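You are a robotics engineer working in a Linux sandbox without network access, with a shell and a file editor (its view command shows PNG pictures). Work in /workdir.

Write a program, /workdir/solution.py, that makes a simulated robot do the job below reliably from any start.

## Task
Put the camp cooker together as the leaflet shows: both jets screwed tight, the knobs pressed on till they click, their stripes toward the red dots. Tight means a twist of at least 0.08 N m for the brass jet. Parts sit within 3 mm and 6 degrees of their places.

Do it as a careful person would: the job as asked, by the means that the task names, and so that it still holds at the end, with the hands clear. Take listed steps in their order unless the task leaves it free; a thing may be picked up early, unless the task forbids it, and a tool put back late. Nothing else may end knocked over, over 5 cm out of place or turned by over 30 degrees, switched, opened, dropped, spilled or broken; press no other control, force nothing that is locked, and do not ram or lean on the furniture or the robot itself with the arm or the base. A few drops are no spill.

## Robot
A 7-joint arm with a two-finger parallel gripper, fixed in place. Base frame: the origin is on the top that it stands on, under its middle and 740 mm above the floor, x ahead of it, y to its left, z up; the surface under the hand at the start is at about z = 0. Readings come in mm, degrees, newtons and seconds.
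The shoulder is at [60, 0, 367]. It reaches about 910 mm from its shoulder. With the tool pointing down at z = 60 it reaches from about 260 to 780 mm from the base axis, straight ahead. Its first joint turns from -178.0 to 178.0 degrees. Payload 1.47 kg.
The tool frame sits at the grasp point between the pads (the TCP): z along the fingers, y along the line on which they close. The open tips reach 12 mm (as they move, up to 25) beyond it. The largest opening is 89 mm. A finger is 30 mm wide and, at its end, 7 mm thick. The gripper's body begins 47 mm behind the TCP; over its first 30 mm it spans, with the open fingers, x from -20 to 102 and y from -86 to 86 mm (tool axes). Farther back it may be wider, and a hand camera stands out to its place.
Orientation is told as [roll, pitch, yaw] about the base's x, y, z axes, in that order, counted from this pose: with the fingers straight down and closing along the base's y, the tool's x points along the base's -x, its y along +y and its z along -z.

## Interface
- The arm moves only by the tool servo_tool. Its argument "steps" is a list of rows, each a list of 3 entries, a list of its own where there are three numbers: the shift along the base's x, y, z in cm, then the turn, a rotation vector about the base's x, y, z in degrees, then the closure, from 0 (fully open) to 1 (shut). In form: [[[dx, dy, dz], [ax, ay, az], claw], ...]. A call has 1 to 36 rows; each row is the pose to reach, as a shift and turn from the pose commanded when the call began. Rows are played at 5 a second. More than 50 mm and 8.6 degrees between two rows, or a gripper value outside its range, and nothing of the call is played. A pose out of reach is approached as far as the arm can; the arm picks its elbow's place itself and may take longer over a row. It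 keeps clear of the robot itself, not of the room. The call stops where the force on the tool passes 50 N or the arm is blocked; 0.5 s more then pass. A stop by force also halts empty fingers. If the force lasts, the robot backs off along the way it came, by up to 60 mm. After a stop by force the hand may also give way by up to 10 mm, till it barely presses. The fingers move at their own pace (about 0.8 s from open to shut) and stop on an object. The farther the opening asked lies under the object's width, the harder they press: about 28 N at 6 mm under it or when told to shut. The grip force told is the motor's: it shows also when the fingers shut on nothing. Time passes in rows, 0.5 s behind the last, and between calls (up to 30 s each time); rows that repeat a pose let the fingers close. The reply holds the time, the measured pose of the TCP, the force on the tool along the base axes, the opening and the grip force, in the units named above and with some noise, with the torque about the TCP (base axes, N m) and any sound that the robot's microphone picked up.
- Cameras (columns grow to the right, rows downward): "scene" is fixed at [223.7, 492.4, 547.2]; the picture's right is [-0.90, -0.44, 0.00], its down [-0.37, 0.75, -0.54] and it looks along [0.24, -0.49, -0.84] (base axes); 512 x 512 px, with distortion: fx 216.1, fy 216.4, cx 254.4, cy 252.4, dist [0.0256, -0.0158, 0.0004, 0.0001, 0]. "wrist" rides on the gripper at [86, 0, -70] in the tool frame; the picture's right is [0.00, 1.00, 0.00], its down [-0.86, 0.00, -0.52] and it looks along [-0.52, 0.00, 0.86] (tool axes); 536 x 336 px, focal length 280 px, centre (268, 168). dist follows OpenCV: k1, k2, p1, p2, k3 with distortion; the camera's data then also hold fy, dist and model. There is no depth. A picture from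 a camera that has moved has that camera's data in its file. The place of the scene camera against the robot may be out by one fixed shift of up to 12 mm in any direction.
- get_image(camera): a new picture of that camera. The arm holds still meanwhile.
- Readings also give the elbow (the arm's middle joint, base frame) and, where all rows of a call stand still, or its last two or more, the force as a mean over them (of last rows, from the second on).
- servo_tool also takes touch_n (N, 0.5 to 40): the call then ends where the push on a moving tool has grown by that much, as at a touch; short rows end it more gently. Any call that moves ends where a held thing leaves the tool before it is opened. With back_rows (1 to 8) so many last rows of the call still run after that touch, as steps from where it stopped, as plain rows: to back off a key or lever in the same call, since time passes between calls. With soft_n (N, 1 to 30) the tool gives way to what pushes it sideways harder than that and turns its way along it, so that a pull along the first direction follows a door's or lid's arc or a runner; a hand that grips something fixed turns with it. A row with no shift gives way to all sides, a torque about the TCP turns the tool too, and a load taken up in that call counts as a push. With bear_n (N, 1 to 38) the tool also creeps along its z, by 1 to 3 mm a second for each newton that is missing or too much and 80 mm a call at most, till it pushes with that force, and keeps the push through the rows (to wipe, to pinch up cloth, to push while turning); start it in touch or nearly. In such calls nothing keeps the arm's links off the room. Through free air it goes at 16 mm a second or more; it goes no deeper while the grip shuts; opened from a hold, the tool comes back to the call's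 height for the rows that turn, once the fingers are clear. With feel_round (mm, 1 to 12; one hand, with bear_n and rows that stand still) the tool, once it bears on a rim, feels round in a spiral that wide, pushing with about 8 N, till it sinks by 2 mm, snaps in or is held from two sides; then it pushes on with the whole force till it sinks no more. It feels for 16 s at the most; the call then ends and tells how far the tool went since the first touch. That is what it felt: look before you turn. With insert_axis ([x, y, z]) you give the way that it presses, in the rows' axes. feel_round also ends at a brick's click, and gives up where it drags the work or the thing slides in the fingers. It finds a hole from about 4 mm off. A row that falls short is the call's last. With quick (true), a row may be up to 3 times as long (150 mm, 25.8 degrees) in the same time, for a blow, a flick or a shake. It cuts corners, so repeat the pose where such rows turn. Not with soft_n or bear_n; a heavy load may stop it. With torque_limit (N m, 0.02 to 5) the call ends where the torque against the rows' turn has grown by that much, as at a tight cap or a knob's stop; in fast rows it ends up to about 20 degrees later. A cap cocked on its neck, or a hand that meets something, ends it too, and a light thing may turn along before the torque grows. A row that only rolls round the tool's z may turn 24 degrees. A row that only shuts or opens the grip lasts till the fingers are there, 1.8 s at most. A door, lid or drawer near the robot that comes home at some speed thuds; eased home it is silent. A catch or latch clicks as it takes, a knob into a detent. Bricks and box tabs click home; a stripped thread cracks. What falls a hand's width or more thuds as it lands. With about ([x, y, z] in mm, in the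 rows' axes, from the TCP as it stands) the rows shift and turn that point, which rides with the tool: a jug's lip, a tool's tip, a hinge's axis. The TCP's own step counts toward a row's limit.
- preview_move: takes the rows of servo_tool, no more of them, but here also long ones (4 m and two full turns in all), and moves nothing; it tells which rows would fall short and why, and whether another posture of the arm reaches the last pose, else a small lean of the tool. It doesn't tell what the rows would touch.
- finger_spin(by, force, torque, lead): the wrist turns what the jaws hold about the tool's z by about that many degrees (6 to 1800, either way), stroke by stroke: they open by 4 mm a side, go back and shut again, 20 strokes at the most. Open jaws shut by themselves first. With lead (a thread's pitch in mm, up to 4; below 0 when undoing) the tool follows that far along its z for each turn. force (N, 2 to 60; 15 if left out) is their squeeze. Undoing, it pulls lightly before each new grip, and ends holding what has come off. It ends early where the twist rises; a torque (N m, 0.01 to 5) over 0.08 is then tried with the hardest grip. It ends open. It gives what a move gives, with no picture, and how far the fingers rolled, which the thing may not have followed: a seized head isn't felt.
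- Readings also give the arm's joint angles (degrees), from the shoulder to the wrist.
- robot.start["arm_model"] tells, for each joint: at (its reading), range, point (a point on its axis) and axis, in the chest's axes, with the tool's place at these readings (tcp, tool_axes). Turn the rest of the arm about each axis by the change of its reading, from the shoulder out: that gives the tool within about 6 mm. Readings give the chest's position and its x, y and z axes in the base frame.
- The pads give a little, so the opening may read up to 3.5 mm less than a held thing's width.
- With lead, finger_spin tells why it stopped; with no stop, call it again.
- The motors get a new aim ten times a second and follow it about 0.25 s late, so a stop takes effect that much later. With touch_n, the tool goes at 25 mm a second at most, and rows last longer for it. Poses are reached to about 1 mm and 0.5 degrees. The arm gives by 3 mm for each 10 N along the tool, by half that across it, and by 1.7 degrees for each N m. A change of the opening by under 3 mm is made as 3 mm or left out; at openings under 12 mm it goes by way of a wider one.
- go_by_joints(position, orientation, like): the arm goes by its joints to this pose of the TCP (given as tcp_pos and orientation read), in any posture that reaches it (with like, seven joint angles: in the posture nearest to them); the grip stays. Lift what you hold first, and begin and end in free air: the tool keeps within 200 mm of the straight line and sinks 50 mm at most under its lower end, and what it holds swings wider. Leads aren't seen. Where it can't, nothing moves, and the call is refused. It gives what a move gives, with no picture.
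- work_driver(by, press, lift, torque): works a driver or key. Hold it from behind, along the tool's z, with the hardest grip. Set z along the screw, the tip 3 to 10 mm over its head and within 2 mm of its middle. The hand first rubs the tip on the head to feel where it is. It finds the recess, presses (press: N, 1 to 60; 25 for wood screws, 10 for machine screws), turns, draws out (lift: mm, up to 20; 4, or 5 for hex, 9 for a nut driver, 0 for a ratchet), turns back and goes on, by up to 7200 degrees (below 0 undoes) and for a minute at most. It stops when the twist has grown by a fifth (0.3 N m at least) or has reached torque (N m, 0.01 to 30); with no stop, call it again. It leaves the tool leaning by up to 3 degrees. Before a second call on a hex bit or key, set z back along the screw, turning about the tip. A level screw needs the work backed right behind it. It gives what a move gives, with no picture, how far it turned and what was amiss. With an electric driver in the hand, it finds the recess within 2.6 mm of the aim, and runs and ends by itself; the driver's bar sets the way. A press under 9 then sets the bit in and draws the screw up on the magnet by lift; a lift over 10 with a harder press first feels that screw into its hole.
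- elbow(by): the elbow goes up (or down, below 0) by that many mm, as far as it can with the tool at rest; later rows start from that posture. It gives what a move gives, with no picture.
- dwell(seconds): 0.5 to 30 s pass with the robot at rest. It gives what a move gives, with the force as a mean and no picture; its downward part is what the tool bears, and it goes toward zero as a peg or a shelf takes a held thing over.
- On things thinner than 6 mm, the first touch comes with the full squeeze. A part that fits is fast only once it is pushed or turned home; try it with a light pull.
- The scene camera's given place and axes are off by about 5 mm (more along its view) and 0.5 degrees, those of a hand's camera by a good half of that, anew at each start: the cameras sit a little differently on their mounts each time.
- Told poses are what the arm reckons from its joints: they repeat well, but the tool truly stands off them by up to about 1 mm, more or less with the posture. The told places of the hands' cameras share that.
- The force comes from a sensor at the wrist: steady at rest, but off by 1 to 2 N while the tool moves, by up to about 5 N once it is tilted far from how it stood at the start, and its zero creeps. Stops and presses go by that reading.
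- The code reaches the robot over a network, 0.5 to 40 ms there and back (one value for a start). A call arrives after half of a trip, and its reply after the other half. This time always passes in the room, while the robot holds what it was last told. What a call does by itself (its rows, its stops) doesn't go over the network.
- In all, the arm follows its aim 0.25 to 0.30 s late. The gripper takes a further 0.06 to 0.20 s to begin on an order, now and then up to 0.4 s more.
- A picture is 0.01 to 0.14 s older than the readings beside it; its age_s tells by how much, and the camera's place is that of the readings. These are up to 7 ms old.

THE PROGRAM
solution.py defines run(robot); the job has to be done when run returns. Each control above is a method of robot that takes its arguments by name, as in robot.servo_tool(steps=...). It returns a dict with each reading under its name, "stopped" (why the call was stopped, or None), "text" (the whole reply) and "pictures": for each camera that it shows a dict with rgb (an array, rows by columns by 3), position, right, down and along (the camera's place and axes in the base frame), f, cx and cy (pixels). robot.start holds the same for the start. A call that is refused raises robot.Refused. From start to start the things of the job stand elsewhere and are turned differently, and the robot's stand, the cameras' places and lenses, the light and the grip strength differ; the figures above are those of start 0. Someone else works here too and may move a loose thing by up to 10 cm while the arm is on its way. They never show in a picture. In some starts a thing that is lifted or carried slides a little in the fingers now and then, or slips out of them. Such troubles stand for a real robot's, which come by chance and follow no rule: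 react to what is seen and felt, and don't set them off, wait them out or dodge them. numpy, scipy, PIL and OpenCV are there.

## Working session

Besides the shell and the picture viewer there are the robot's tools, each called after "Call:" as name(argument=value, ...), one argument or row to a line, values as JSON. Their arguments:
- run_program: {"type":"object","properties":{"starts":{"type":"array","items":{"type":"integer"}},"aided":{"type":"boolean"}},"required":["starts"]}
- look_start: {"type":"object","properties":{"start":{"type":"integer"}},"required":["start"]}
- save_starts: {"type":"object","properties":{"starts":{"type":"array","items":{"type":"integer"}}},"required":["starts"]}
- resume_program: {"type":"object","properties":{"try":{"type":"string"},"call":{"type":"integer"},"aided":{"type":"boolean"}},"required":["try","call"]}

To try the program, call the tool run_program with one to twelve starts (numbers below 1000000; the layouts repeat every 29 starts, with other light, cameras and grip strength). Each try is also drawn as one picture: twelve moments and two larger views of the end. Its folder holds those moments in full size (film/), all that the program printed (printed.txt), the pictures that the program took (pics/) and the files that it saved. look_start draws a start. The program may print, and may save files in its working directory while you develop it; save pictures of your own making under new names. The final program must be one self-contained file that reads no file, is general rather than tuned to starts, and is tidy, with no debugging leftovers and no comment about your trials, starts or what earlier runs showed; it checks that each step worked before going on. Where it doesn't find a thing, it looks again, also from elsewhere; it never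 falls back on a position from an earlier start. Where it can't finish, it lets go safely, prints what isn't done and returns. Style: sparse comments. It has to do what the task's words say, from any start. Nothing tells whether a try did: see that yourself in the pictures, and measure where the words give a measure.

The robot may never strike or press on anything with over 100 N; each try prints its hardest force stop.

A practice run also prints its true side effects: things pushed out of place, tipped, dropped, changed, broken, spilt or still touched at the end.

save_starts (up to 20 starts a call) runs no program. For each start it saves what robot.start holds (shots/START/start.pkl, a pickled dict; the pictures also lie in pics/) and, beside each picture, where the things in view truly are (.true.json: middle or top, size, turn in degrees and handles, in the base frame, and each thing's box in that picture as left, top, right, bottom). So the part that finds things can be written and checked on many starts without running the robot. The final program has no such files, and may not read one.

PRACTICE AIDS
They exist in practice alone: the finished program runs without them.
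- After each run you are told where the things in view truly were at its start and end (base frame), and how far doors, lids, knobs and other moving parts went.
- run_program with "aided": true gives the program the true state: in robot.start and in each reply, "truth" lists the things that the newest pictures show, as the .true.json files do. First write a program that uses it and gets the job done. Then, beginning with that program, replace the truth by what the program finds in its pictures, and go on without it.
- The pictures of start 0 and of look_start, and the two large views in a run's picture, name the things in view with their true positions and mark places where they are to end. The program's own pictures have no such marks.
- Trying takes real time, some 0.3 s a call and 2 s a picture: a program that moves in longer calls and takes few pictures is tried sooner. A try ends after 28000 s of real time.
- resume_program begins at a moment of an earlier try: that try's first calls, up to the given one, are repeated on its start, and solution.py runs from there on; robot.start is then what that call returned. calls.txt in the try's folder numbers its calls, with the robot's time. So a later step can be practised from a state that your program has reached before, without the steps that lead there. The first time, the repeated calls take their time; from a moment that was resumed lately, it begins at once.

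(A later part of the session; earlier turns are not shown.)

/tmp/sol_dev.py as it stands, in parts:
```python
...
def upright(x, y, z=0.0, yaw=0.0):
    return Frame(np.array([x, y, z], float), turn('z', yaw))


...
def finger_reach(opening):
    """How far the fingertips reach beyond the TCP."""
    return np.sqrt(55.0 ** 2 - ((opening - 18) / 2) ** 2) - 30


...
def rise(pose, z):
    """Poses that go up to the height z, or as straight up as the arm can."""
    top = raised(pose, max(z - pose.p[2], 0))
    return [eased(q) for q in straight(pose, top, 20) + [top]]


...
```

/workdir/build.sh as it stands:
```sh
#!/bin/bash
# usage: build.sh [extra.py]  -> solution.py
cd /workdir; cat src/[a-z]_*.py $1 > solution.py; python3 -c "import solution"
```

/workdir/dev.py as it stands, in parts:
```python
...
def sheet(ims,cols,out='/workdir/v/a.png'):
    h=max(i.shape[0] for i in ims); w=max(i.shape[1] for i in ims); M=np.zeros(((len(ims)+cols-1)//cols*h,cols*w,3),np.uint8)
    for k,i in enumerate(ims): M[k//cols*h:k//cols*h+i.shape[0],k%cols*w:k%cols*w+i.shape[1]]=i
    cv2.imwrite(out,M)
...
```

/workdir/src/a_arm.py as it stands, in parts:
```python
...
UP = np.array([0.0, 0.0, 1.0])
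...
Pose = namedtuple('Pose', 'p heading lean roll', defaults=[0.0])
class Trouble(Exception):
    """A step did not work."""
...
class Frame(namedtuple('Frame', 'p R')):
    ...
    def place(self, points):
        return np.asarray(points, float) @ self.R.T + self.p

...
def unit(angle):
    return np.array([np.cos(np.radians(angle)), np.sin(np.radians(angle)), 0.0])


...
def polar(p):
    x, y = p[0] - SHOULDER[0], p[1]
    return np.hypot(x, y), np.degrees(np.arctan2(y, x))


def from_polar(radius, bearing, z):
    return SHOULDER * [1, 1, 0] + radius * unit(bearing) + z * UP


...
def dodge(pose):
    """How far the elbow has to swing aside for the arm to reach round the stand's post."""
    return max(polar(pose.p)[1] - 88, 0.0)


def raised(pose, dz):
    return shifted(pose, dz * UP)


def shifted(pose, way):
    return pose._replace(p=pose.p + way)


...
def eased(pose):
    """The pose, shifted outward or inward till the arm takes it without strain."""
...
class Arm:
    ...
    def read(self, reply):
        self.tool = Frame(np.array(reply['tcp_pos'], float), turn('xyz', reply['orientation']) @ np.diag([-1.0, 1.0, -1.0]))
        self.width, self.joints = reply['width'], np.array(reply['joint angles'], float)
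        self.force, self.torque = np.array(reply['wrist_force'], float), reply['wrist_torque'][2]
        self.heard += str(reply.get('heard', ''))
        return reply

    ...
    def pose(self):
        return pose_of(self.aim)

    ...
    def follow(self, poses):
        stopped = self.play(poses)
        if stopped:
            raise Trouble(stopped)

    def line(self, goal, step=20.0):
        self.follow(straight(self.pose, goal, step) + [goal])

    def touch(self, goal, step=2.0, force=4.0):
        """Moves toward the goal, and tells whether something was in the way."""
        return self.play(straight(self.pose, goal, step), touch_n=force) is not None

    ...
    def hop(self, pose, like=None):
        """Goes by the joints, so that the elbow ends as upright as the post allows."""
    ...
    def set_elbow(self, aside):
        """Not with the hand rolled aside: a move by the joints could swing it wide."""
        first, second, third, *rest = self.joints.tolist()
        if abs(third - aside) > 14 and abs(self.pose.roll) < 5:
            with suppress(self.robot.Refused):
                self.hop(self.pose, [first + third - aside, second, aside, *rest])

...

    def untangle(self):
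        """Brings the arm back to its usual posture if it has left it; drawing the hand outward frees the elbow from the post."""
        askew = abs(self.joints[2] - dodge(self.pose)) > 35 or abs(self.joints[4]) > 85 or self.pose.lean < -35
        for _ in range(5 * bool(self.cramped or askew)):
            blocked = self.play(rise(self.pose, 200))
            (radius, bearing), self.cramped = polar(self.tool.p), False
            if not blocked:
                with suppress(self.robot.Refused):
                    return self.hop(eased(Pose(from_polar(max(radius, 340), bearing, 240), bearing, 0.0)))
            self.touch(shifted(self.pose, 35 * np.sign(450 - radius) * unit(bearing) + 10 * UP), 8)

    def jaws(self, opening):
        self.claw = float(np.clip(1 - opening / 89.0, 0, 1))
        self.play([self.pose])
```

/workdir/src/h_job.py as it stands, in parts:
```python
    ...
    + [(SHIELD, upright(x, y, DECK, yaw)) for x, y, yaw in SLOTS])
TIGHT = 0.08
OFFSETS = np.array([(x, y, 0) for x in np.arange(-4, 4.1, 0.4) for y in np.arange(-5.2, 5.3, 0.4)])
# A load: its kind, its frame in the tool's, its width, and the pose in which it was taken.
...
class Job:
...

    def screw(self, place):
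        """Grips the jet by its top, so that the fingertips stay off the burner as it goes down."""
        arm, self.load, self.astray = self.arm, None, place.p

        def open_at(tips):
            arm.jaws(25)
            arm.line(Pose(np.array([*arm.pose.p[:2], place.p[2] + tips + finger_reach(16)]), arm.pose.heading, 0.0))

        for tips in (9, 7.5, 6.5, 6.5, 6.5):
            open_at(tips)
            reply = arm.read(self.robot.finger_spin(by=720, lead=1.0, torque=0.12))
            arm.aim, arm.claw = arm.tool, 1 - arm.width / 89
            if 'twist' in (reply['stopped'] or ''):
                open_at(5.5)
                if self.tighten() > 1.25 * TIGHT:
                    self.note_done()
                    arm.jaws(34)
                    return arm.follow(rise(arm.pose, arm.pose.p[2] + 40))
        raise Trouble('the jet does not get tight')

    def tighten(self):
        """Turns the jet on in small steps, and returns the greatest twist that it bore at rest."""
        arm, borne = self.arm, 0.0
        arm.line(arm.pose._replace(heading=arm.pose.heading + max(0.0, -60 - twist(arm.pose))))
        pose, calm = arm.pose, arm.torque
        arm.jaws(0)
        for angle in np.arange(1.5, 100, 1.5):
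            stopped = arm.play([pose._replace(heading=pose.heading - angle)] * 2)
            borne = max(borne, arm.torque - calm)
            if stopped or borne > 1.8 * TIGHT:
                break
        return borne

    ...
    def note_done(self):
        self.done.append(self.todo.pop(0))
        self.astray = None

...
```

```bash
cd /workdir; ./py <<'E'
s=open('src/h_job.py').read()
a=s.index('    def screw(self, place):'); b=s.index("    def tighten(self):")
s=s[:a]+'''    def screw(self, place):
        """Grips the jet by its top, clear of the burner; longer strokes would run the wrist to its stop and swing the elbow."""
        arm, self.load, self.astray = self.arm, None, place.p
        low = Pose(np.array([*arm.pose.p[:2], place.p[2] + 6.7 + finger_reach(16)]), polar(place.p)[1], 0.0)
        for _ in range(14):
            arm.jaws(25)
            arm.line(low)
            if abs(arm.joints[2] - dodge(low)) > 20:
                arm.line(raised(low, 40))
                arm.set_elbow(dodge(low))
                arm.line(low, 10)
            arm.line(low._replace(heading=low.heading + STROKE / 2))
            reply = arm.read(self.robot.finger_spin(by=STROKE, lead=1.0, torque=0.12))
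            arm.aim, arm.claw = arm.tool, 1 - arm.width / 89
            if 'twist' in (reply['stopped'] or ''):
                arm.jaws(25)
                arm.line(Pose(low.p - 1.2 * UP, arm.pose.heading, 0.0))
                if self.tighten() > 1.25 * TIGHT:
                    self.note_done()
                    arm.jaws(34)
                    return arm.follow(rise(arm.pose, arm.pose.p[2] + 40))
        raise Trouble('the jet does not get tight')

'''+s[b:]
s=s.replace("TIGHT = 0.08\n","TIGHT, STROKE = 0.08, 230\n")
open('src/h_job.py','w').write(s)
s=open('src/a_arm.py').read()
s=s.replace('''            self.touch(shifted(self.pose, 35 * np.sign(450 - radius) * unit(bearing) + 10 * UP), 8)
''','''            if self.touch(shifted(self.pose, 35 * np.sign(450 - radius) * unit(bearing) + 10 * UP), 8):
                self.touch(shifted(self.pose, 35 * unit(bearing - 90) + 10 * UP), 4)
''').replace("drawing the hand outward frees the elbow from the post","a move outward or sideways frees the elbow from the post")
open('src/a_arm.py','w').write(s)
E
cat > /tmp/x.py <<'E'


def run(robot):
    job = Job(robot); arm = job.arm; arm.jaws(25)
    play = arm.play
    def p(*a, **k):
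        r = play(*a, **k); print(arm.tool.p, arm.joints.round(), arm.force, (r or '')[:20]); return r
    arm.play = p
    arm.untangle()
E
./build.sh /tmp/x.py
```

```text
(no output)
```

Call:
resume_program(
  try="125_start181",
  call=122,
)

```text
start 181: the program ran to its end; ended at 492 s after 13 calls; force stops 0; side effects: none; picture: runs/128_start181/film.png
truly, at the start (base frame, mm): cooker case middle [295.0, 206.0, 39.0], turned 92.0 degrees; drip dish middle [123.0, 615.0, 7.0], turned -114.0 degrees; large burner ring middle [425.0, -232.0, 17.0], turned 164.0 degrees; large burner cap middle [159.0, -140.0, 8.0], turned 10.0 degrees; pan support middle [75.0, 337.0, 31.0], turned 122.0 degrees; drip dish middle [477.0, -88.0, 7.0], turned 84.0 degrees; small burner ring middle [295.0, -46.0, 17.0], turned 114.0 degrees; small burner cap middle [376.0, -77.0, 8.0], turned 41.0 degrees; pan support middle [537.0, -253.0, 31.0], turned 178.0 degrees; wind shield middle [242.0, 502.0, 49.0], turned -80.0 degrees; wind shield middle [284.0, 509.0, 49.0], turned -80.0 degrees; wind shield middle [325.0, 517.0, 49.0], turned -80.0 degrees; wind shield middle [366.0, 524.0, 49.0], turned -80.0 degrees; gas knob middle [232.0, -202.0, 13.0], turned -59.0 degrees; gas knob middle [215.0, -49.0, 13.0], turned 84.0 degrees; shield rack middle [303.0, 513.0, 13.0], turned -80.0 degrees
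truly, at the end (base frame, mm): cooker case middle [294.0, 205.0, 39.0], turned 92.0 degrees; drip dish middle [123.0, 615.0, 7.0], turned -114.0 degrees; large burner ring middle [425.0, -232.0, 17.0], turned 164.0 degrees; pan support middle [75.0, 337.0, 31.0], turned 122.0 degrees; drip dish middle [477.0, -88.0, 7.0], turned 84.0 degrees; small burner cap middle [376.0, -77.0, 8.0], turned 41.0 degrees; pan support middle [537.0, -253.0, 31.0], turned 178.0 degrees; wind shield middle [242.0, 502.0, 49.0], turned -80.0 degrees; wind shield middle [284.0, 509.0, 49.0], turned -80.0 degrees; wind shield middle [325.0, 517.0, 49.0], turned -80.0 degrees; wind shield middle [366.0, 524.0, 49.0], turned -80.0 degrees; brass jet middle [280.0, 278.0, 76.0], turned 12.0 degrees; cooker leaflet middle [582.0, 223.0, 133.0], turned -93.0 degrees; shield rack middle [303.0, 513.0, 13.0], turned -80.0 degrees
[281.3 277.3 100.7] [128.  31. -68. 148.  58.  34. 175.] [-0.6 -1.1  0.2] out of reach
[282.9 279.3 101.5] [128.  31. -68. 148.  58.  34. 176.] [-0.6 -0.8 -0.5] out of reach
[289.3 274.5 103.9] [127.  30. -69. 148.  57.  34. 175.] [-1.9 -1.   3.1] stopped in row 5: th
[289.2 273.4 110.3] [129.  30. -71. 148.  55.  35. 176.] [-0.5 -1.4 -0.2] out of reach
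[295.9 282.2 113.1] [128.  32. -71. 146.  56.  37. 176.] [-0.5 -1.2 -0.1] out of reach
[322.7 259.4 123.2] [126.  33. -75. 146.  55.  39. 171.] [-0.5 -1.1  0.3] 
[322.7 259.4 153. ] [134.  30. -86. 146.  48.  42. 175.] [-0.6 -1.3 -0.2] out of reach
[348.1 284.  163. ] [126.  33. -81. 139.  48.  46. 175.] [-0.7 -0.9  0. ] 
[347.8 284.1 163.9] [127.  33. -81. 139.  48.  47. 176.] [-0.7 -1.1  0. ] out of reach
[372.9 308.9 173.9] [120.  37. -77. 131.  48.  51. 176.] [-0.4 -1.1  0.3] 
[372.4 308.7 178.8] [121.  38. -79. 131.  49.  52. 175.] [-0.6 -1.3 -0.3] out of reach
[397.1 333.6 188.6] [115.  42. -76. 123.  50.  58. 176.] [-0.8 -1.4  0. ]
```

```bash
cd /workdir; cat > /tmp/x.py <<'E'


def run(robot):
    job = Job(robot); arm = job.arm; arm.claw = 1.0
    read = arm.read
    def rd(r):
        if 'strokes' in r: print(r['t'], J[0].round().astype(int).tolist(), '>', np.round(r['joint angles']).astype(int).tolist(), r['tcp_pos'], r.get('fingers rolled'), r.get('strokes'), r['width'], (r.get('stopped') or '')[:20])
        J[0] = np.array(r['joint angles']); return read(r)
    J = [0]; arm.read = rd
    t = job.tighten
    def tt():
        r = t(); print('borne', r); return r
    job.tighten = tt
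    job.screw(upright(280.5, 277.7, 69))
    print(arm.joints, len(job.done))
E
./build.sh /tmp/x.py
```

```text
(no output)
```

Call:
resume_program(
  try="125_start181",
  call=107,
)

```text
start 181: the program ran to its end; ended at 423 s after 44 calls; force stops 0; side effects: none; picture: runs/129_start181/film.png
truly, at the start (base frame, mm): cooker case middle [295.0, 206.0, 39.0], turned 92.0 degrees; drip dish middle [123.0, 615.0, 7.0], turned -114.0 degrees; large burner ring middle [425.0, -232.0, 17.0], turned 164.0 degrees; large burner cap middle [159.0, -140.0, 8.0], turned 10.0 degrees; pan support middle [75.0, 337.0, 31.0], turned 122.0 degrees; drip dish middle [477.0, -88.0, 7.0], turned 84.0 degrees; small burner ring middle [295.0, -46.0, 17.0], turned 114.0 degrees; small burner cap middle [376.0, -77.0, 8.0], turned 41.0 degrees; pan support middle [537.0, -253.0, 31.0], turned 178.0 degrees; wind shield middle [242.0, 502.0, 49.0], turned -80.0 degrees; wind shield middle [284.0, 509.0, 49.0], turned -80.0 degrees; wind shield middle [325.0, 517.0, 49.0], turned -80.0 degrees; wind shield middle [366.0, 524.0, 49.0], turned -80.0 degrees; gas knob middle [232.0, -202.0, 13.0], turned -59.0 degrees; gas knob middle [215.0, -49.0, 13.0], turned 84.0 degrees; shield rack middle [303.0, 513.0, 13.0], turned -80.0 degrees
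truly, at the end (base frame, mm): cooker case middle [294.0, 205.0, 39.0], turned 91.0 degrees; drip dish middle [123.0, 615.0, 7.0], turned -114.0 degrees; large burner ring middle [425.0, -232.0, 17.0], turned 164.0 degrees; pan support middle [75.0, 337.0, 31.0], turned 122.0 degrees; drip dish middle [477.0, -88.0, 7.0], turned 84.0 degrees; small burner ring middle [295.0, -46.0, 17.0], turned 114.0 degrees; small burner cap middle [376.0, -77.0, 8.0], turned 41.0 degrees; pan support middle [537.0, -253.0, 31.0], turned 178.0 degrees; wind shield middle [242.0, 502.0, 49.0], turned -80.0 degrees; wind shield middle [284.0, 509.0, 49.0], turned -80.0 degrees; wind shield middle [325.0, 517.0, 49.0], turned -80.0 degrees; wind shield middle [366.0, 524.0, 49.0], turned -80.0 degrees; brass jet middle [281.0, 278.0, 76.0], turned -38.0 degrees; gas knob middle [232.0, -202.0, 13.0], turned -59.0 degrees; brass jet middle [285.0, 118.0, 76.0], turned 19.0 degrees; gas knob middle [215.0, -49.0, 13.0], turned 84.0 degrees
295.7 [27, 10, 22, 153, -12, 19, -106] > [54, 9, -2, 153, 1, 18, 114] [280.5, 278.2, 100.1] 230.0 2 24.3 
313.3 [14, 11, 34, 152, -19, 20, -102] > [51, 9, 0, 153, 0, 18, 115] [280.5, 278.6, 100.2] 230.0 2 24.3 
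330.7 [11, 12, 36, 152, -20, 20, -100] > [50, 9, 2, 153, -1, 18, 116] [280.3, 278.4, 99.9] 230.0 2 24.3 
347.8 [10, 12, 38, 152, -22, 20, -99] > [48, 9, 3, 153, -1, 18, 116] [280.3, 278.7, 100.3] 230.0 2 24.8 
365.0 [9, 12, 38, 152, -22, 20, -99] > [48, 9, 3, 153, -1, 18, 116] [280.2, 278.5, 100.3] 230.0 2 24.8 
382.4 [8, 12, 39, 152, -24, 20, -98] > [47, 9, 4, 153, -2, 18, 116] [280.3, 277.7, 100.1] 230.0 2 24.8 
411.1 [7, 12, 40, 152, -25, 20, -97] > [14, 11, 34, 152, -19, 19, -60] [280.3, 277.8, 100.0] 54.0 2 24.3 the twist at the wri
borne 0.17
[ 12.2   1.3  39.  152.8  -2.1  26.1 -63.7] 1
```

```bash
cd /workdir; ./py <<'E'
s=open('src/a_arm.py').read()
a=s.index('    def untangle(self):'); b=s.index("    def jaws(self")
s=s[:a]+'''    def untangle(self):
        """Brings the arm back to its usual posture if it has left it."""
        askew = abs(self.joints[2] - dodge(self.pose)) > 35 or abs(self.joints[4]) > 85 or self.pose.lean < -35
        for _ in range(5 * bool(self.cramped or askew)):
            blocked = self.play(rise(self.pose, 200))
            (radius, bearing), self.cramped = polar(self.tool.p), False
            if not blocked:
                with suppress(self.robot.Refused):
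                    return self.hop(eased(Pose(from_polar(max(radius, 340), bearing, 240), bearing, 0.0)))
            self.work_free(radius, bearing)

    def work_free(self, radius, bearing):
        """Turns the wrist back from its stop, or else draws the hand outward or sideways, which frees the elbow from the post."""
        if abs(self.joints[6]) > 165 and not self.touch(self.pose._replace(heading=self.pose.heading + self.joints[6] / 2)):
            return
        if self.touch(shifted(self.pose, 35 * np.sign(450 - radius) * unit(bearing) + 10 * UP), 8):
            self.touch(shifted(self.pose, 35 * unit(bearing - 90) + 10 * UP), 4)

'''+s[b:]
open('src/a_arm.py','w').write(s)
E
cat > /tmp/x.py <<'E'


def run(robot):
    job = Job(robot); arm = job.arm; arm.jaws(25)
    play = arm.play
    def p(*a, **k):
        r = play(*a, **k); print(arm.tool.p, arm.joints.round(), arm.force, (r or '')[:20]); return r
    arm.play = p
    arm.untangle()
E
./build.sh /tmp/x.py
```

```text
(no output)
```

Call:
resume_program(
  try="125_start181",
  call=122,
)

```text
start 181: the program ran to its end; ended at 485 s after 6 calls; force stops 0; side effects: none; picture: runs/130_start181/film.png
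truly, at the start (base frame, mm): cooker case middle [295.0, 206.0, 39.0], turned 92.0 degrees; drip dish middle [123.0, 615.0, 7.0], turned -114.0 degrees; large burner ring middle [425.0, -232.0, 17.0], turned 164.0 degrees; large burner cap middle [159.0, -140.0, 8.0], turned 10.0 degrees; pan support middle [75.0, 337.0, 31.0], turned 122.0 degrees; drip dish middle [477.0, -88.0, 7.0], turned 84.0 degrees; small burner ring middle [295.0, -46.0, 17.0], turned 114.0 degrees; small burner cap middle [376.0, -77.0, 8.0], turned 41.0 degrees; pan support middle [537.0, -253.0, 31.0], turned 178.0 degrees; wind shield middle [242.0, 502.0, 49.0], turned -80.0 degrees; wind shield middle [284.0, 509.0, 49.0], turned -80.0 degrees; wind shield middle [325.0, 517.0, 49.0], turned -80.0 degrees; wind shield middle [366.0, 524.0, 49.0], turned -80.0 degrees; gas knob middle [232.0, -202.0, 13.0], turned -59.0 degrees; gas knob middle [215.0, -49.0, 13.0], turned 84.0 degrees; shield rack middle [303.0, 513.0, 13.0], turned -80.0 degrees
truly, at the end (base frame, mm): cooker case middle [294.0, 205.0, 39.0], turned 92.0 degrees; drip dish middle [123.0, 615.0, 7.0], turned -114.0 degrees; large burner ring middle [425.0, -232.0, 17.0], turned 164.0 degrees; pan support middle [75.0, 337.0, 31.0], turned 122.0 degrees; drip dish middle [477.0, -88.0, 7.0], turned 84.0 degrees; small burner ring middle [295.0, -46.0, 17.0], turned 114.0 degrees; small burner cap middle [376.0, -77.0, 8.0], turned 41.0 degrees; pan support middle [537.0, -253.0, 31.0], turned 178.0 degrees; wind shield middle [242.0, 502.0, 49.0], turned -80.0 degrees; wind shield middle [284.0, 509.0, 49.0], turned -80.0 degrees; wind shield middle [325.0, 517.0, 49.0], turned -80.0 degrees; wind shield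 middle [366.0, 524.0, 49.0], turned -80.0 degrees; brass jet middle [280.0, 278.0, 76.0], turned 18.0 degrees; gas knob middle [232.0, -202.0, 13.0], turned -59.0 degrees; brass jet middle [285.0, 118.0, 76.0], turned 19.0 degrees; gas knob middle [215.0, -49.0, 13.0], turned 84.0 degrees
[281.3 277.3 100.7] [128.  31. -68. 148.  58.  34. 175.] [-0.6 -1.1  0.2] out of reach
[280.9 277.  100.2] [113.  18. -55. 150.  38.  24. 102.] [-0.7 -1.4  0.2] 
[280.9 277.5 200.5] [ 165.   24. -112.  149.   32.   45.  106.] [-0.8 -1.4 -0.1] 
[280.6 277.4 239.4] [ 51. -15.   0. 148.   0.  47.  -0.] [-0.6 -1.4 -0.2]
```

```bash
cd /workdir; ./build.sh && cp -r src src_bak17 && grep -c "def run" solution.py; cat /tmp/chk.py | head -60
```

```text
1
import numpy as np
from scipy.optimize import least_squares
# order: left burner x4 (dish, ring, cap, support), right x4, knobs L,R, shields L,BL,BR,R
D={171:[(319,121)]*4+[(314,-39)]*3+[(314,-38),(225,124),(220,-36),(318,200),(399,115),(398,-37),(308,-118)],
172:[(373,241)]*4+[(352,82)]+[(353,82)]*3+[(280,253),(259,94),(379,320),(454,226),(434,76),(339,6)],
173:[(303,185)]*3+[(304,186),(301,25),(301,26),(302,26),(302,26),(209,186),(207,26),(301,266),(385,181),(383,28),(297,-55)],
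174:[(281,200),(282,200),(282,200),(283,200),(266,40),(267,40),(267,40),(267,41),(189,209),(173,49),(286,279),(362,189),(349,37),(255,-39)],
175:[(387,138),(388,139),(388,140),(387,139)]+[(341,-14)]*4+[(297,166),(251,13),(407,217),(464,111),(422,-34),(315,-90)],
176:[(301,112),(300,113),(300,112),(301,112),(289,-47),(287,-47),(287,-48),(288,-48),(207,119),(194,-40),(302,192),(381,103),(370,-50),(277,-127)],
177:[(399,230),(399,231),(400,230),(399,231),(380,72),(380,72),(381,72),(379,71),(305,242),(286,83),(404,311),(479,217),(460,65),(366,-7)],
178:[(310,257),(310,257),(310,258),(310,257),(280,99),(280,100),(280,99),(279,100),(218,275),(187,118),(322,338),(390,238),(361,89),(260,22)],
179:[(283,118),(282,118),(282,118),(282,117)]+[(295,-42)]*4+[(188,111),(201,-49),(271,195),(364,119),(376,-31),(297,-120)],
180:[(290,142),(290,143),(291,142),(290,143),(279,-17)]+[(280,-17)]*3+[(197,149),(186,-11),(292,222),(372,132),(360,-19),(271,-97)]}
N=np.array([(-80,9.1)]*4+[(80,9.1)]*4+[(-80,-85),(80,-85),(-159.9,5.1),(-75.9,91),(75.9,91),(159.9,5.1)])
for k,P in D.items():
    P=np.array(P,float)
    def res(x):
        c,s=np.cos(x[2]),np.sin(x[2]); return (P-x[:2])@np.array([[c,-s],[s,c]])-N
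    x=least_squares(lambda x:res(x)[:10].ravel(),[*P[:8].mean(0),-1.6]).x; e=np.linalg.norm(res(x),axis=1)
    print(k,'yaw %.1f'%np.degrees(x[2]),'burner/knob max %.1f'%e[:10].max(),'shields',e[10:].round(1),res(x)[10+e[10:].argmax()].round(1))
```

Call:
run_program(
  starts=[182,183,184,185,186,187,188,189,190,210],
)

```text
start 182: the program ran to its end; ended at 1104 s after 546 calls; force stops 0; side effects: none; picture: runs/131_start182/film.png
truly, at the start (base frame, mm): cooker case middle [299.0, 77.0, 39.0], turned -91.0 degrees; drip dish middle [252.0, 555.0, 7.0], turned 91.0 degrees; large burner ring middle [287.0, -283.0, 17.0], turned 55.0 degrees; large burner cap middle [194.0, -329.0, 8.0], turned -112.0 degrees; pan support middle [179.0, 431.0, 31.0], turned 127.0 degrees; drip dish middle [416.0, -208.0, 7.0], turned -102.0 degrees; small burner ring middle [559.0, -143.0, 17.0], turned -173.0 degrees; small burner cap middle [453.0, -56.0, 8.0], turned 101.0 degrees; pan support middle [469.0, -348.0, 31.0], turned 29.0 degrees; wind shield middle [329.0, 390.0, 49.0], turned -102.0 degrees; wind shield middle [370.0, 381.0, 49.0], turned -102.0 degrees; wind shield middle [411.0, 373.0, 49.0], turned -102.0 degrees; wind shield middle [452.0, 364.0, 49.0], turned -102.0 degrees; gas knob middle [268.0, -213.0, 13.0], turned 174.0 degrees; gas knob middle [444.0, 65.0, 13.0], turned 115.0 degrees; shield rack middle [389.0, 377.0, 13.0], turned -102.0 degrees
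truly, at the end (base frame, mm): cooker case middle [298.0, 76.0, 39.0], turned -91.0 degrees; drip dish middle [311.0, 163.0, 62.0], turned 32.0 degrees; large burner ring middle [312.0, 163.0, 74.0], turned 134.0 degrees; large burner cap middle [312.0, 164.0, 93.0], turned -12.0 degrees; pan support middle [309.0, 3.0, 86.0], turned 90.0 degrees; drip dish middle [310.0, 4.0, 62.0], turned -71.0 degrees; small burner ring middle [309.0, 3.0, 74.0], turned -53.0 degrees; small burner cap middle [310.0, 3.0, 93.0], turned 111.0 degrees; pan support middle [312.0, 163.0, 86.0], turned 89.0 degrees; wind shield middle [309.0, 244.0, 98.0], turned 179.0 degrees; wind shield middle [393.0, 159.0, 98.0], turned -90.0 degrees; wind shield middle [393.0, 7.0, 98.0], turned -91.0 degrees; wind shield middle [304.0, -79.0, 98.0], turned 179.0 degrees; gas knob middle [217.0, 164.0, 70.0], turned -91.0 degrees; gas knob middle [215.0, 4.0, 70.0], turned -90.0 degrees; cooker leaflet middle [653.0, 117.0, 133.0], turned -94.0 degrees

start 183: the program ran to its end; ended at 1045 s after 541 calls; force stops 0; side effects: none; picture: runs/131_start183/film.png
truly, at the start (base frame, mm): cooker case middle [286.0, 76.0, 39.0], turned -89.0 degrees; drip dish middle [325.0, 563.0, 7.0], turned 92.0 degrees; large burner ring middle [110.0, -203.0, 17.0], turned -155.0 degrees; large burner cap middle [239.0, -391.0, 8.0], turned -34.0 degrees; pan support middle [136.0, 506.0, 31.0], turned 56.0 degrees; drip dish middle [385.0, -165.0, 7.0], turned -90.0 degrees; small burner ring middle [442.0, 31.0, 17.0], turned 79.0 degrees; small burner cap middle [441.0, -372.0, 8.0], turned -133.0 degrees; pan support middle [528.0, -188.0, 31.0], turned -119.0 degrees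; wind shield middle [272.0, 376.0, 49.0], turned -69.0 degrees; wind shield middle [311.0, 391.0, 49.0], turned -69.0 degrees; wind shield middle [350.0, 406.0, 49.0], turned -69.0 degrees; wind shield middle [390.0, 421.0, 49.0], turned -69.0 degrees; gas knob middle [192.0, -229.0, 13.0], turned -42.0 degrees; gas knob middle [249.0, -224.0, 13.0], turned -20.0 degrees; cooker leaflet middle [586.0, 143.0, 133.0], turned -88.0 degrees
truly, at the end (base frame, mm): cooker case middle [286.0, 76.0, 39.0], turned -89.0 degrees; drip dish middle [297.0, 164.0, 62.0], turned 43.0 degrees; large burner ring middle [297.0, 164.0, 74.0], turned -45.0 degrees; large burner cap middle [297.0, 163.0, 93.0], turned 66.0 degrees; pan support middle [299.0, 3.0, 86.0], turned 1.0 degrees; drip dish middle [299.0, 3.0, 62.0], turned -69.0 degrees; small burner ring middle [299.0, 3.0, 74.0], turned -130.0 degrees; small burner cap middle [299.0, 3.0, 93.0], turned -93.0 degrees; pan support middle [297.0, 163.0, 86.0], turned -90.0 degrees; wind shield middle [377.0, 160.0, 98.0], turned -89.0 degrees; wind shield middle [381.0, 9.0, 98.0], turned -89.0 degrees; wind shield middle [297.0, -75.0, 98.0], turned -179.0 degrees; wind shield middle [292.0, 245.0, 98.0], turned -179.0 degrees; gas knob middle [203.0, 162.0, 70.0], turned -89.0 degrees; gas knob middle [205.0, 2.0, 70.0], turned -89.0 degrees; cooker leaflet middle [586.0, 143.0, 133.0], turned -88.0 degrees

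start 184: the program ran to its end; ended at 1059 s after 518 calls; force stops 0; side effects: none; picture: runs/131_start184/film.png
truly, at the start (base frame, mm): cooker case middle [335.0, -26.0, 39.0], turned -102.0 degrees; drip dish middle [181.0, 431.0, 7.0], turned -44.0 degrees; large burner ring middle [479.0, -547.0, 17.0], turned -86.0 degrees; large burner cap middle [237.0, -459.0, 8.0], turned 170.0 degrees; pan support middle [177.0, 283.0, 31.0], turned -32.0 degrees; drip dish middle [436.0, -311.0, 7.0], turned -92.0 degrees; small burner ring middle [340.0, -357.0, 17.0], turned -75.0 degrees; small burner cap middle [271.0, -315.0, 8.0], turned -91.0 degrees; pan support middle [151.0, -337.0, 31.0], turned 84.0 degrees; wind shield middle [362.0, 260.0, 49.0], turned -88.0 degrees; wind shield middle [404.0, 262.0, 49.0], turned -88.0 degrees; wind shield middle [446.0, 263.0, 49.0], turned -88.0 degrees; wind shield middle [488.0, 265.0, 49.0], turned -88.0 degrees; brass jet middle [353.0, -497.0, 7.0], turned -106.0 degrees; gas knob middle [267.0, -550.0, 13.0], turned 84.0 degrees; brass jet middle [383.0, -449.0, 7.0], turned 90.0 degrees
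truly, at the end (base frame, mm): cooker case middle [334.0, -26.0, 39.0], turned -102.0 degrees; drip dish middle [364.0, 57.0, 62.0], turned -115.0 degrees; large burner ring middle [363.0, 57.0, 74.0], turned -19.0 degrees; large burner cap middle [364.0, 57.0, 93.0], turned -112.0 degrees; pan support middle [364.0, 57.0, 86.0], turned -102.0 degrees; drip dish middle [330.0, -100.0, 62.0], turned -73.0 degrees; small burner ring middle [331.0, -100.0, 74.0], turned -47.0 degrees; small burner cap middle [331.0, -100.0, 93.0], turned -52.0 degrees; pan support middle [331.0, -100.0, 86.0], turned 168.0 degrees; wind shield middle [377.0, 136.0, 98.0], turned 168.0 degrees; wind shield middle [412.0, -113.0, 98.0], turned 78.0 degrees; wind shield middle [309.0, -177.0, 98.0], turned 168.0 degrees; wind shield middle [442.0, 36.0, 98.0], turned -102.0 degrees; gas knob middle [272.0, 76.0, 70.0], turned -102.0 degrees; gas knob middle [239.0, -80.0, 70.0], turned -102.0 degrees; cooker leaflet middle [658.0, -80.0, 133.0], turned -89.0 degrees

start 185: the program ran to its end; ended at 1219 s after 633 calls; force stops 0; side effects: none; picture: runs/131_start185/film.png
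truly, at the start (base frame, mm): cooker case middle [298.0, 158.0, 39.0], turned -89.0 degrees; drip dish middle [132.0, 657.0, 7.0], turned 61.0 degrees; large burner ring middle [61.0, -251.0, 17.0], turned 175.0 degrees; large burner cap middle [176.0, -350.0, 8.0], turned 95.0 degrees; pan support middle [175.0, 496.0, 31.0], turned 124.0 degrees; drip dish middle [291.0, -162.0, 7.0], turned -63.0 degrees; small burner ring middle [561.0, -155.0, 17.0], turned 88.0 degrees; small burner cap middle [175.0, -200.0, 8.0], turned -39.0 degrees; pan support middle [436.0, -340.0, 31.0], turned 57.0 degrees; wind shield middle [291.0, 426.0, 49.0], turned -87.0 degrees; wind shield middle [333.0, 428.0, 49.0], turned -87.0 degrees; wind shield middle [375.0, 430.0, 49.0], turned -87.0 degrees; wind shield middle [417.0, 432.0, 49.0], turned -87.0 degrees; brass jet middle [476.0, -128.0, 7.0], turned 133.0 degrees; gas knob middle [479.0, 116.0, 13.0], turned -47.0 degrees; brass jet middle [443.0, 16.0, 7.0], turned 93.0 degrees
truly, at the end (base frame, mm): cooker case middle [298.0, 158.0, 39.0], turned -89.0 degrees; drip dish middle [308.0, 245.0, 62.0], turned -9.0 degrees; large burner ring middle [308.0, 246.0, 74.0], turned -63.0 degrees; large burner cap middle [308.0, 245.0, 93.0], turned -154.0 degrees; pan support middle [311.0, 84.0, 86.0], turned 91.0 degrees; drip dish middle [311.0, 85.0, 62.0], turned -11.0 degrees; small burner ring middle [311.0, 85.0, 74.0], turned 79.0 degrees; small burner cap middle [311.0, 86.0, 93.0], turned 42.0 degrees; pan support middle [309.0, 246.0, 86.0], turned 91.0 degrees; wind shield middle [303.0, 325.0, 98.0], turned -179.0 degrees; wind shield middle [392.0, 90.0, 98.0], turned -89.0 degrees; wind shield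 middle [308.0, 5.0, 98.0], turned -179.0 degrees; wind shield middle [390.0, 243.0, 98.0], turned -89.0 degrees; gas knob middle [217.0, 84.0, 70.0], turned -89.0 degrees; gas knob middle [214.0, 244.0, 70.0], turned -89.0 degrees; cooker leaflet middle [624.0, 133.0, 133.0], turned -89.0 degrees
Trying again: stopped in row 8: the held thing left the tool; the commanded pose is now the measured one
Trying again: stopped in row 13: the held thing left the tool; the commanded pose is now the measured one

start 186: the program ran to its end; ended at 1092 s after 557 calls; force stops 0; side effects: none; picture: runs/131_start186/film.png
truly, at the start (base frame, mm): cooker case middle [275.0, 126.0, 39.0], turned -90.0 degrees; drip dish middle [141.0, 554.0, 7.0], turned 111.0 degrees; large burner ring middle [378.0, -264.0, 17.0], turned -92.0 degrees; large burner cap middle [203.0, -400.0, 8.0], turned -163.0 degrees; pan support middle [123.0, 392.0, 31.0], turned -116.0 degrees; drip dish middle [391.0, -133.0, 7.0], turned -84.0 degrees; small burner ring middle [293.0, -187.0, 17.0], turned -135.0 degrees; small burner cap middle [211.0, -210.0, 8.0], turned -83.0 degrees; pan support middle [515.0, -340.0, 31.0], turned 149.0 degrees; wind shield middle [302.0, 429.0, 49.0], turned -79.0 degrees; wind shield middle [343.0, 437.0, 49.0], turned -79.0 degrees; wind shield middle [384.0, 445.0, 49.0], turned -79.0 degrees; wind shield middle [425.0, 453.0, 49.0], turned -79.0 degrees; brass jet middle [59.0, -216.0, 7.0], turned -23.0 degrees; gas knob middle [433.0, 126.0, 13.0], turned 71.0 degrees; brass jet middle [163.0, -268.0, 7.0], turned 0.0 degrees
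truly, at the end (base frame, mm): cooker case middle [274.0, 125.0, 39.0], turned -90.0 degrees; drip dish middle [287.0, 52.0, 62.0], turned 31.0 degrees; large burner ring middle [286.0, 213.0, 74.0], turned -12.0 degrees; large burner cap middle [286.0, 212.0, 93.0], turned -53.0 degrees; pan support middle [286.0, 52.0, 86.0], turned -180.0 degrees; drip dish middle [286.0, 213.0, 62.0], turned -46.0 degrees; small burner ring middle [286.0, 53.0, 74.0], turned -85.0 degrees; small burner cap middle [287.0, 52.0, 93.0], turned -23.0 degrees; pan support middle [286.0, 213.0, 86.0], turned -180.0 degrees; wind shield middle [368.0, 57.0, 98.0], turned -90.0 degrees; wind shield middle [282.0, -27.0, 98.0], turned -180.0 degrees; wind shield middle [281.0, 293.0, 98.0], turned -180.0 degrees; wind shield middle [367.0, 209.0, 98.0], turned -90.0 degrees; gas knob middle [191.0, 212.0, 70.0], turned -90.0 degrees; gas knob middle [192.0, 52.0, 70.0], turned -90.0 degrees; cooker leaflet middle [597.0, 125.0, 133.0], turned -89.0 degrees
Trying again: out of reach

start 187: the program ran to its end; ended at 1025 s after 506 calls; force stops 0; side effects: none; picture: runs/131_start187/film.png
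truly, at the start (base frame, mm): cooker case middle [362.0, 174.0, 39.0], turned -88.0 degrees; drip dish middle [440.0, 645.0, 7.0], turned -94.0 degrees; large burner ring middle [324.0, -206.0, 17.0], turned 3.0 degrees; large burner cap middle [136.0, -348.0, 8.0], turned 175.0 degrees; pan support middle [120.0, 331.0, 31.0], turned -53.0 degrees; drip dish middle [434.0, -105.0, 7.0], turned -90.0 degrees; small burner ring middle [151.0, -168.0, 17.0], turned 166.0 degrees; small burner cap middle [426.0, -335.0, 8.0], turned -9.0 degrees; pan support middle [466.0, -228.0, 31.0], turned -102.0 degrees; wind shield middle [283.0, 486.0, 49.0], turned -108.0 degrees; wind shield middle [323.0, 473.0, 49.0], turned -108.0 degrees; wind shield middle [363.0, 460.0, 49.0], turned -108.0 degrees; wind shield middle [403.0, 447.0, 49.0], turned -108.0 degrees; gas knob middle [554.0, -88.0, 13.0], turned -108.0 degrees; gas knob middle [281.0, -89.0, 13.0], turned -13.0 degrees; cooker leaflet middle [634.0, 239.0, 133.0], turned -81.0 degrees
truly, at the end (base frame, mm): cooker case middle [362.0, 174.0, 39.0], turned -89.0 degrees; drip dish middle [375.0, 102.0, 62.0], turned -112.0 degrees; large burner ring middle [371.0, 262.0, 74.0], turned 84.0 degrees; large burner cap middle [371.0, 262.0, 93.0], turned -63.0 degrees; pan support middle [375.0, 101.0, 86.0], turned -89.0 degrees; drip dish middle [371.0, 261.0, 62.0], turned -49.0 degrees; small burner ring middle [376.0, 101.0, 74.0], turned -113.0 degrees; small burner cap middle [376.0, 102.0, 93.0], turned 52.0 degrees; pan support middle [371.0, 262.0, 86.0], turned -88.0 degrees; wind shield middle [452.0, 260.0, 98.0], turned -89.0 degrees; wind shield middle [372.0, 22.0, 98.0], turned -179.0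 degrees; wind shield middle [458.0, 109.0, 98.0], turned -89.0 degrees; wind shield middle [366.0, 341.0, 98.0], turned -179.0 degrees; gas knob middle [277.0, 259.0, 70.0], turned -89.0 degrees; gas knob middle [281.0, 99.0, 70.0], turned -88.0 degrees; cooker leaflet middle [634.0, 239.0, 133.0], turned -81.0 degrees

start 188: the program ran to its end; ended at 1099 s after 549 calls; force stops 0; side effects: none; picture: runs/131_start188/film.png
truly, at the start (base frame, mm): cooker case middle [301.0, 33.0, 39.0], turned -95.0 degrees; drip dish middle [325.0, 458.0, 7.0], turned 42.0 degrees; large burner ring middle [355.0, -385.0, 17.0], turned -101.0 degrees; large burner cap middle [228.0, -435.0, 8.0], turned 36.0 degrees; pan support middle [188.0, 458.0, 31.0], turned -9.0 degrees; drip dish middle [452.0, -246.0, 7.0], turned 1.0 degrees; small burner ring middle [566.0, -371.0, 17.0], turned 1.0 degrees; small burner cap middle [263.0, -351.0, 8.0], turned -82.0 degrees; pan support middle [467.0, -376.0, 31.0], turned -89.0 degrees; wind shield middle [333.0, 310.0, 49.0], turned -90.0 degrees; wind shield middle [375.0, 310.0, 49.0], turned -90.0 degrees; wind shield middle [417.0, 310.0, 49.0], turned -90.0 degrees; wind shield middle [459.0, 310.0, 49.0], turned -90.0 degrees; gas knob middle [477.0, -485.0, 13.0], turned 101.0 degrees; brass jet middle [348.0, -242.0, 7.0], turned -69.0 degrees; gas knob middle [497.0, -44.0, 13.0], turned -50.0 degrees
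truly, at the end (base frame, mm): cooker case middle [301.0, 33.0, 39.0], turned -95.0 degrees; drip dish middle [307.0, -40.0, 62.0], turned -12.0 degrees; large burner ring middle [320.0, 119.0, 74.0], turned -26.0 degrees; large burner cap middle [320.0, 120.0, 93.0], turned 131.0 degrees; pan support middle [320.0, 119.0, 86.0], turned -95.0 degrees; drip dish middle [320.0, 119.0, 62.0], turned 47.0 degrees; small burner ring middle [307.0, -40.0, 74.0], turned 37.0 degrees; small burner cap middle [307.0, -40.0, 93.0], turned -26.0 degrees; pan support middle [307.0, -40.0, 86.0], turned -95.0 degrees; wind shield middle [323.0, 200.0, 98.0], turned 175.0 degrees; wind shield middle [400.0, 107.0, 98.0], turned -95.0 degrees; wind shield middle [390.0, -43.0, 98.0], turned 85.0 degrees; wind shield middle [296.0, -120.0, 98.0], turned 175.0 degrees; gas knob middle [226.0, 127.0, 70.0], turned -95.0 degrees; gas knob middle [213.0, -32.0, 70.0], turned -95.0 degrees; cooker leaflet middle [657.0, -31.0, 133.0], turned -97.0 degrees

start 189: the program ran to its end; ended at 1180 s after 593 calls; force stops 0; side effects: none; picture: runs/131_start189/film.png
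truly, at the start (base frame, mm): cooker case middle [267.0, -3.0, 39.0], turned -94.0 degrees; drip dish middle [135.0, 457.0, 7.0], turned -9.0 degrees; large burner ring middle [339.0, -389.0, 17.0], turned 84.0 degrees; large burner cap middle [209.0, -401.0, 8.0], turned 179.0 degrees; pan support middle [137.0, 262.0, 31.0], turned -17.0 degrees; drip dish middle [370.0, -291.0, 7.0], turned -81.0 degrees; small burner ring middle [83.0, -467.0, 17.0], turned 169.0 degrees; small burner cap middle [228.0, -290.0, 8.0], turned 23.0 degrees; pan support middle [458.0, -413.0, 31.0], turned -96.0 degrees; wind shield middle [291.0, 283.0, 49.0], turned -98.0 degrees; wind shield middle [332.0, 277.0, 49.0], turned -98.0 degrees; wind shield middle [374.0, 271.0, 49.0], turned -98.0 degrees; wind shield middle [415.0, 266.0, 49.0], turned -98.0 degrees; brass jet middle [195.0, -225.0, 7.0], turned -41.0 degrees; gas knob middle [10.0, -226.0, 13.0], turned -66.0 degrees; brass jet middle [108.0, -245.0, 7.0], turned 6.0 degrees
truly, at the end (base frame, mm): cooker case middle [266.0, -3.0, 39.0], turned -94.0 degrees; drip dish middle [273.0, -77.0, 62.0], turned -114.0 degrees; large burner ring middle [284.0, 82.0, 74.0], turned 150.0 degrees; large burner cap middle [284.0, 83.0, 93.0], turned -95.0 degrees; pan support middle [284.0, 83.0, 86.0], turned -94.0 degrees; drip dish middle [283.0, 82.0, 62.0], turned -26.0 degrees; small burner ring middle [274.0, -77.0, 74.0], turned -126.0 degrees; small burner cap middle [273.0, -77.0, 93.0], turned 59.0 degrees; pan support middle [273.0, -77.0, 86.0], turned -94.0 degrees; wind shield middle [284.0, 162.0, 98.0], turned 176.0 degrees; wind shield middle [357.0, -78.0, 98.0], turned 86.0 degrees; wind shield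 middle [265.0, -156.0, 98.0], turned 176.0 degrees; wind shield middle [366.0, 73.0, 98.0], turned -94.0 degrees; gas knob middle [179.0, -71.0, 70.0], turned -94.0 degrees; gas knob middle [190.0, 89.0, 70.0], turned -94.0 degrees; cooker leaflet middle [610.0, -50.0, 133.0], turned -86.0 degrees
Trying again: the shields are not where they were

start 190: the program ran to its end; ended at 1036 s after 510 calls; force stops 0; side effects: none; picture: runs/131_start190/film.png
truly, at the start (base frame, mm): cooker case middle [282.0, 58.0, 39.0], turned -91.0 degrees; drip dish middle [236.0, 507.0, 7.0], turned -90.0 degrees; large burner ring middle [247.0, -275.0, 17.0], turned -121.0 degrees; large burner cap middle [135.0, -291.0, 8.0], turned -18.0 degrees; pan support middle [135.0, 381.0, 31.0], turned 58.0 degrees; drip dish middle [421.0, -254.0, 7.0], turned -84.0 degrees; small burner ring middle [499.0, -111.0, 17.0], turned 76.0 degrees; small burner cap middle [238.0, -193.0, 8.0], turned -176.0 degrees; pan support middle [515.0, -391.0, 31.0], turned 21.0 degrees; wind shield middle [360.0, 366.0, 49.0], turned -101.0 degrees; wind shield middle [401.0, 357.0, 49.0], turned -101.0 degrees; wind shield middle [443.0, 349.0, 49.0], turned -101.0 degrees; wind shield middle [484.0, 341.0, 49.0], turned -101.0 degrees; brass jet middle [319.0, -201.0, 7.0], turned -173.0 degrees; gas knob middle [349.0, -394.0, 13.0], turned -85.0 degrees; brass jet middle [515.0, -262.0, 7.0], turned -62.0 degrees
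truly, at the end (base frame, mm): cooker case middle [282.0, 58.0, 39.0], turned -91.0 degrees; drip dish middle [293.0, -15.0, 62.0], turned -170.0 degrees; large burner ring middle [295.0, 145.0, 74.0], turned -32.0 degrees; large burner cap middle [296.0, 146.0, 93.0], turned 91.0 degrees; pan support middle [295.0, 146.0, 86.0], turned -1.0 degrees; drip dish middle [295.0, 145.0, 62.0], turned -35.0 degrees; small burner ring middle [293.0, -15.0, 74.0], turned 85.0 degrees; small burner cap middle [294.0, -15.0, 93.0], turned -126.0 degrees; pan support middle [293.0, -15.0, 86.0], turned 89.0 degrees; wind shield middle [291.0, 225.0, 98.0], turned 179.0 degrees; wind shield middle [377.0, 140.0, 98.0], turned -91.0 degrees; wind shield middle [374.0, -12.0, 98.0], turned 90.0 degrees; wind shield middle [289.0, -94.0, 98.0], turned 179.0 degrees; gas knob middle [201.0, 146.0, 70.0], turned -90.0 degrees; gas knob middle [199.0, -14.0, 70.0], turned -91.0 degrees; cooker leaflet middle [658.0, 48.0, 133.0], turned -88.0 degrees

start 210: the program ran to its end; ended at 1131 s after 579 calls; force stops 0; side effects: none; picture: runs/131_start210/film.png
truly, at the start (base frame, mm): cooker case middle [295.0, 206.0, 39.0], turned 92.0 degrees; drip dish middle [123.0, 615.0, 7.0], turned -114.0 degrees; large burner ring middle [425.0, -231.0, 17.0], turned 164.0 degrees; large burner cap middle [159.0, -139.0, 8.0], turned 10.0 degrees; pan support middle [74.0, 337.0, 31.0], turned 122.0 degrees; drip dish middle [477.0, -88.0, 7.0], turned 84.0 degrees; small burner ring middle [295.0, -46.0, 17.0], turned 114.0 degrees; small burner cap middle [376.0, -77.0, 8.0], turned 41.0 degrees; pan support middle [537.0, -252.0, 31.0], turned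 178.0 degrees; wind shield middle [242.0, 502.0, 49.0], turned -80.0 degrees; wind shield middle [284.0, 509.0, 49.0], turned -80.0 degrees; wind shield middle [325.0, 517.0, 49.0], turned -80.0 degrees; wind shield middle [366.0, 524.0, 49.0], turned -80.0 degrees; brass jet middle [326.0, -235.0, 7.0], turned -130.0 degrees; gas knob middle [232.0, -202.0, 13.0], turned -59.0 degrees; brass jet middle [114.0, -293.0, 7.0], turned -57.0 degrees
truly, at the end (base frame, mm): cooker case middle [295.0, 205.0, 39.0], turned 92.0 degrees; drip dish middle [286.0, 118.0, 62.0], turned 178.0 degrees; large burner ring middle [285.0, 118.0, 74.0], turned -134.0 degrees; large burner cap middle [286.0, 118.0, 93.0], turned 82.0 degrees; pan support middle [281.0, 278.0, 86.0], turned 92.0 degrees; drip dish middle [280.0, 277.0, 62.0], turned 156.0 degrees; small burner ring middle [281.0, 278.0, 74.0], turned 177.0 degrees; small burner cap middle [280.0, 277.0, 93.0], turned 102.0 degrees; pan support middle [286.0, 118.0, 86.0], turned -178.0 degrees; wind shield middle [291.0, 38.0, 98.0], turned -178.0 degrees; wind shield middle [203.0, 121.0, 98.0], turned -88.0 degrees; wind shield middle [196.0, 272.0, 97.0], turned -88.0 degrees; wind shield middle [282.0, 358.0, 98.0], turned -178.0 degrees; gas knob middle [379.0, 121.0, 70.0], turned 92.0 degrees; gas knob middle [375.0, 281.0, 70.0], turned 92.0 degrees; shield rack middle [306.0, 513.0, 13.0], turned -80.0 degrees
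```

```bash
cd /workdir; python3 - <<'E'
s=open('/tmp/chk.py').read()
a=s.index('D={'); b=s.index('N=np')
D='''D={182:[(311,163),(312,163),(312,164),(312,163),(310,4),(309,3),(310,3),(309,3),(217,164),(215,4),(309,244),(393,159),(393,7),(304,-79)],
183:[(297,164),(297,164),(297,163),(297,163)]+[(299,3)]*4+[(203,162),(205,2),(292,245),(377,160),(381,9),(297,-75)],
184:[(364,57),(363,57),(364,57),(364,57),(330,-100)]+[(331,-100)]*3+[(272,76),(239,-80),(377,136),(442,36),(412,-113),(309,-177)],
185:[(308,245),(308,246),(308,245),(309,246),(311,85),(311,85),(311,86),(311,84),(214,244),(217,84),(303,325),(390,243),(392,90),(308,5)],
186:[(286,213),(286,213),(286,212),(286,213),(287,52),(286,53),(287,52),(286,52),(191,212),(192,52),(281,293),(367,209),(368,57),(282,-27)],
187:[(371,261),(371,262),(371,262),(371,262),(375,102),(376,101),(376,102),(375,101),(277,259),(281,99),(366,341),(452,260),(458,109),(372,22)],
188:[(320,119),(320,119),(320,120),(320,119)]+[(307,-40)]*4+[(226,127),(213,-32),(323,200),(400,107),(390,-43),(296,-120)],
189:[(283,82),(284,82),(284,83),(284,83),(273,-77),(274,-77),(273,-77),(273,-77),(190,89),(179,-71),(284,162),(366,73),(357,-78),(265,-156)],
190:[(295,145),(295,145),(296,146),(295,146),(293,-15),(293,-15),(294,-15),(293,-15),(201,146),(199,-14),(291,225),(377,140),(374,-12),(289,-94)],
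210:[(286,118),(285,118),(286,118),(286,118),(280,277),(281,278),(280,277),(281,278),(379,121),(375,281),(291,38),(203,121),(196,272),(282,358)]}
'''
exec((s[:a]+D+s[b:]).replace("-1.6]","1.6 if k==210 else -1.6]"))
E
for r in runs/131_*; do echo $r $(awk '{ if ($4=="finger_spin") printf "%d:%.0f ", $1, $2-t; t=$2}' $r/calls.txt); done
./py <<'E'
import cv2,glob,dev
ims=[]
for r in sorted(glob.glob('runs/131_*')):
    f=sorted(glob.glob(r+'/film/*'))
    im=cv2.imread(r+'/film.png')[600:,100:540]; cv2.putText(im,r[-3:],(25,20),0,.7,(0,0,255),2); ims.append(im)
print(f)
dev.sheet(ims,4)
E
```

```text
182 yaw -90.7 burner/knob max 1.0 shields [1.  1.1 1.7 2.4] [ 2.3 -0.5]
183 yaw -89.3 burner/knob max 0.8 shields [1.9 2.  0.6 2. ] [ 0.1 -2. ]
184 yaw -101.9 burner/knob max 0.8 shields [0.6 1.1 0.4 1.4] [ 0.2 -1.4]
185 yaw -89.0 burner/knob max 1.3 shields [0.1 0.5 1.1 0.5] [ 0.8 -0.8]
186 yaw -89.8 burner/knob max 0.7 shields [0.8 0.8 0.3 0.9] [-0.4 -0.8]
187 yaw -88.4 burner/knob max 0.9 shields [1.2 1.  1.3 1.6] [-0.4 -1.6]
188 yaw -94.7 burner/knob max 0.6 shields [0.8 2.1 1.2 0.7] [ 1.7 -1.2]
189 yaw -93.8 burner/knob max 1.0 shields [1.2 0.8 1.9 1.2] [-0.5  1.8]
190 yaw -90.7 burner/knob max 1.2 shields [1.1 0.1 1.3 0.9] [ 0.3 -1.2]
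210 yaw 91.8 burner/knob max 0.9 shields [1.2 1.8 3.  0.3] [1.  2.8]
runs/131_start182 81:9 85:9 89:9 93:9 97:9 101:9 105:14 144:9 148:9 152:9 156:9 160:9 164:9 168:14
runs/131_start183 80:9 84:9 88:9 92:9 96:9 100:9 104:14 151:9 155:9 159:9 163:9 167:9 171:9 175:14
runs/131_start184 69:9 73:9 77:9 81:9 85:9 89:9 93:14 121:9 125:9 129:9 133:9 137:9 141:9 145:16
runs/131_start185 69:9 73:9 77:9 81:9 85:9 89:9 93:14 139:9 143:9 147:9 151:9 155:9 159:9 163:14
runs/131_start186 84:9 88:9 92:9 96:9 100:9 104:9 108:14 145:9 149:9 153:9 157:9 161:9 165:9 169:14
runs/131_start187 73:9 77:9 81:9 85:9 89:9 93:9 97:14 129:9 133:9 137:9 141:9 145:9 149:9 153:14
runs/131_start188 79:9 83:9 87:9 91:9 95:9 99:9 103:14 132:9 136:9 140:9 144:9 148:9 152:9 156:14
runs/131_start189 78:9 82:10 86:9 90:9 94:9 98:9 102:14 134:9 138:9 142:9 146:9 150:9 154:9 158:14
runs/131_start190 72:9 76:9 80:9 84:9 88:9 92:9 96:14 120:9 124:9 128:9 132:9 136:9 140:9 144:15
runs/131_start210 80:9 84:9 88:9 92:9 96:9 100:9 104:14 139:9 143:9 147:9 151:9 159:9 167:9 175:14
['runs/131_start210/film/00_0s.png', 'runs/131_start210/film/01_36s.png', 'runs/131_start210/film/02_66s.png', 'runs/131_start210/film/03_126s.png', 'runs/131_start210/film/04_200s.png', 'runs/131_start210/film/05_270s.png', 'runs/131_start210/film/06_387s.png', 'runs/131_start210/film/07_479s.png', 'runs/131_start210/film/08_662s.png', 'runs/131_start210/film/09_908s.png', 'runs/131_start210/film/10_1013s.png', 'runs/131_start210/film/11_1131s.png']
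```

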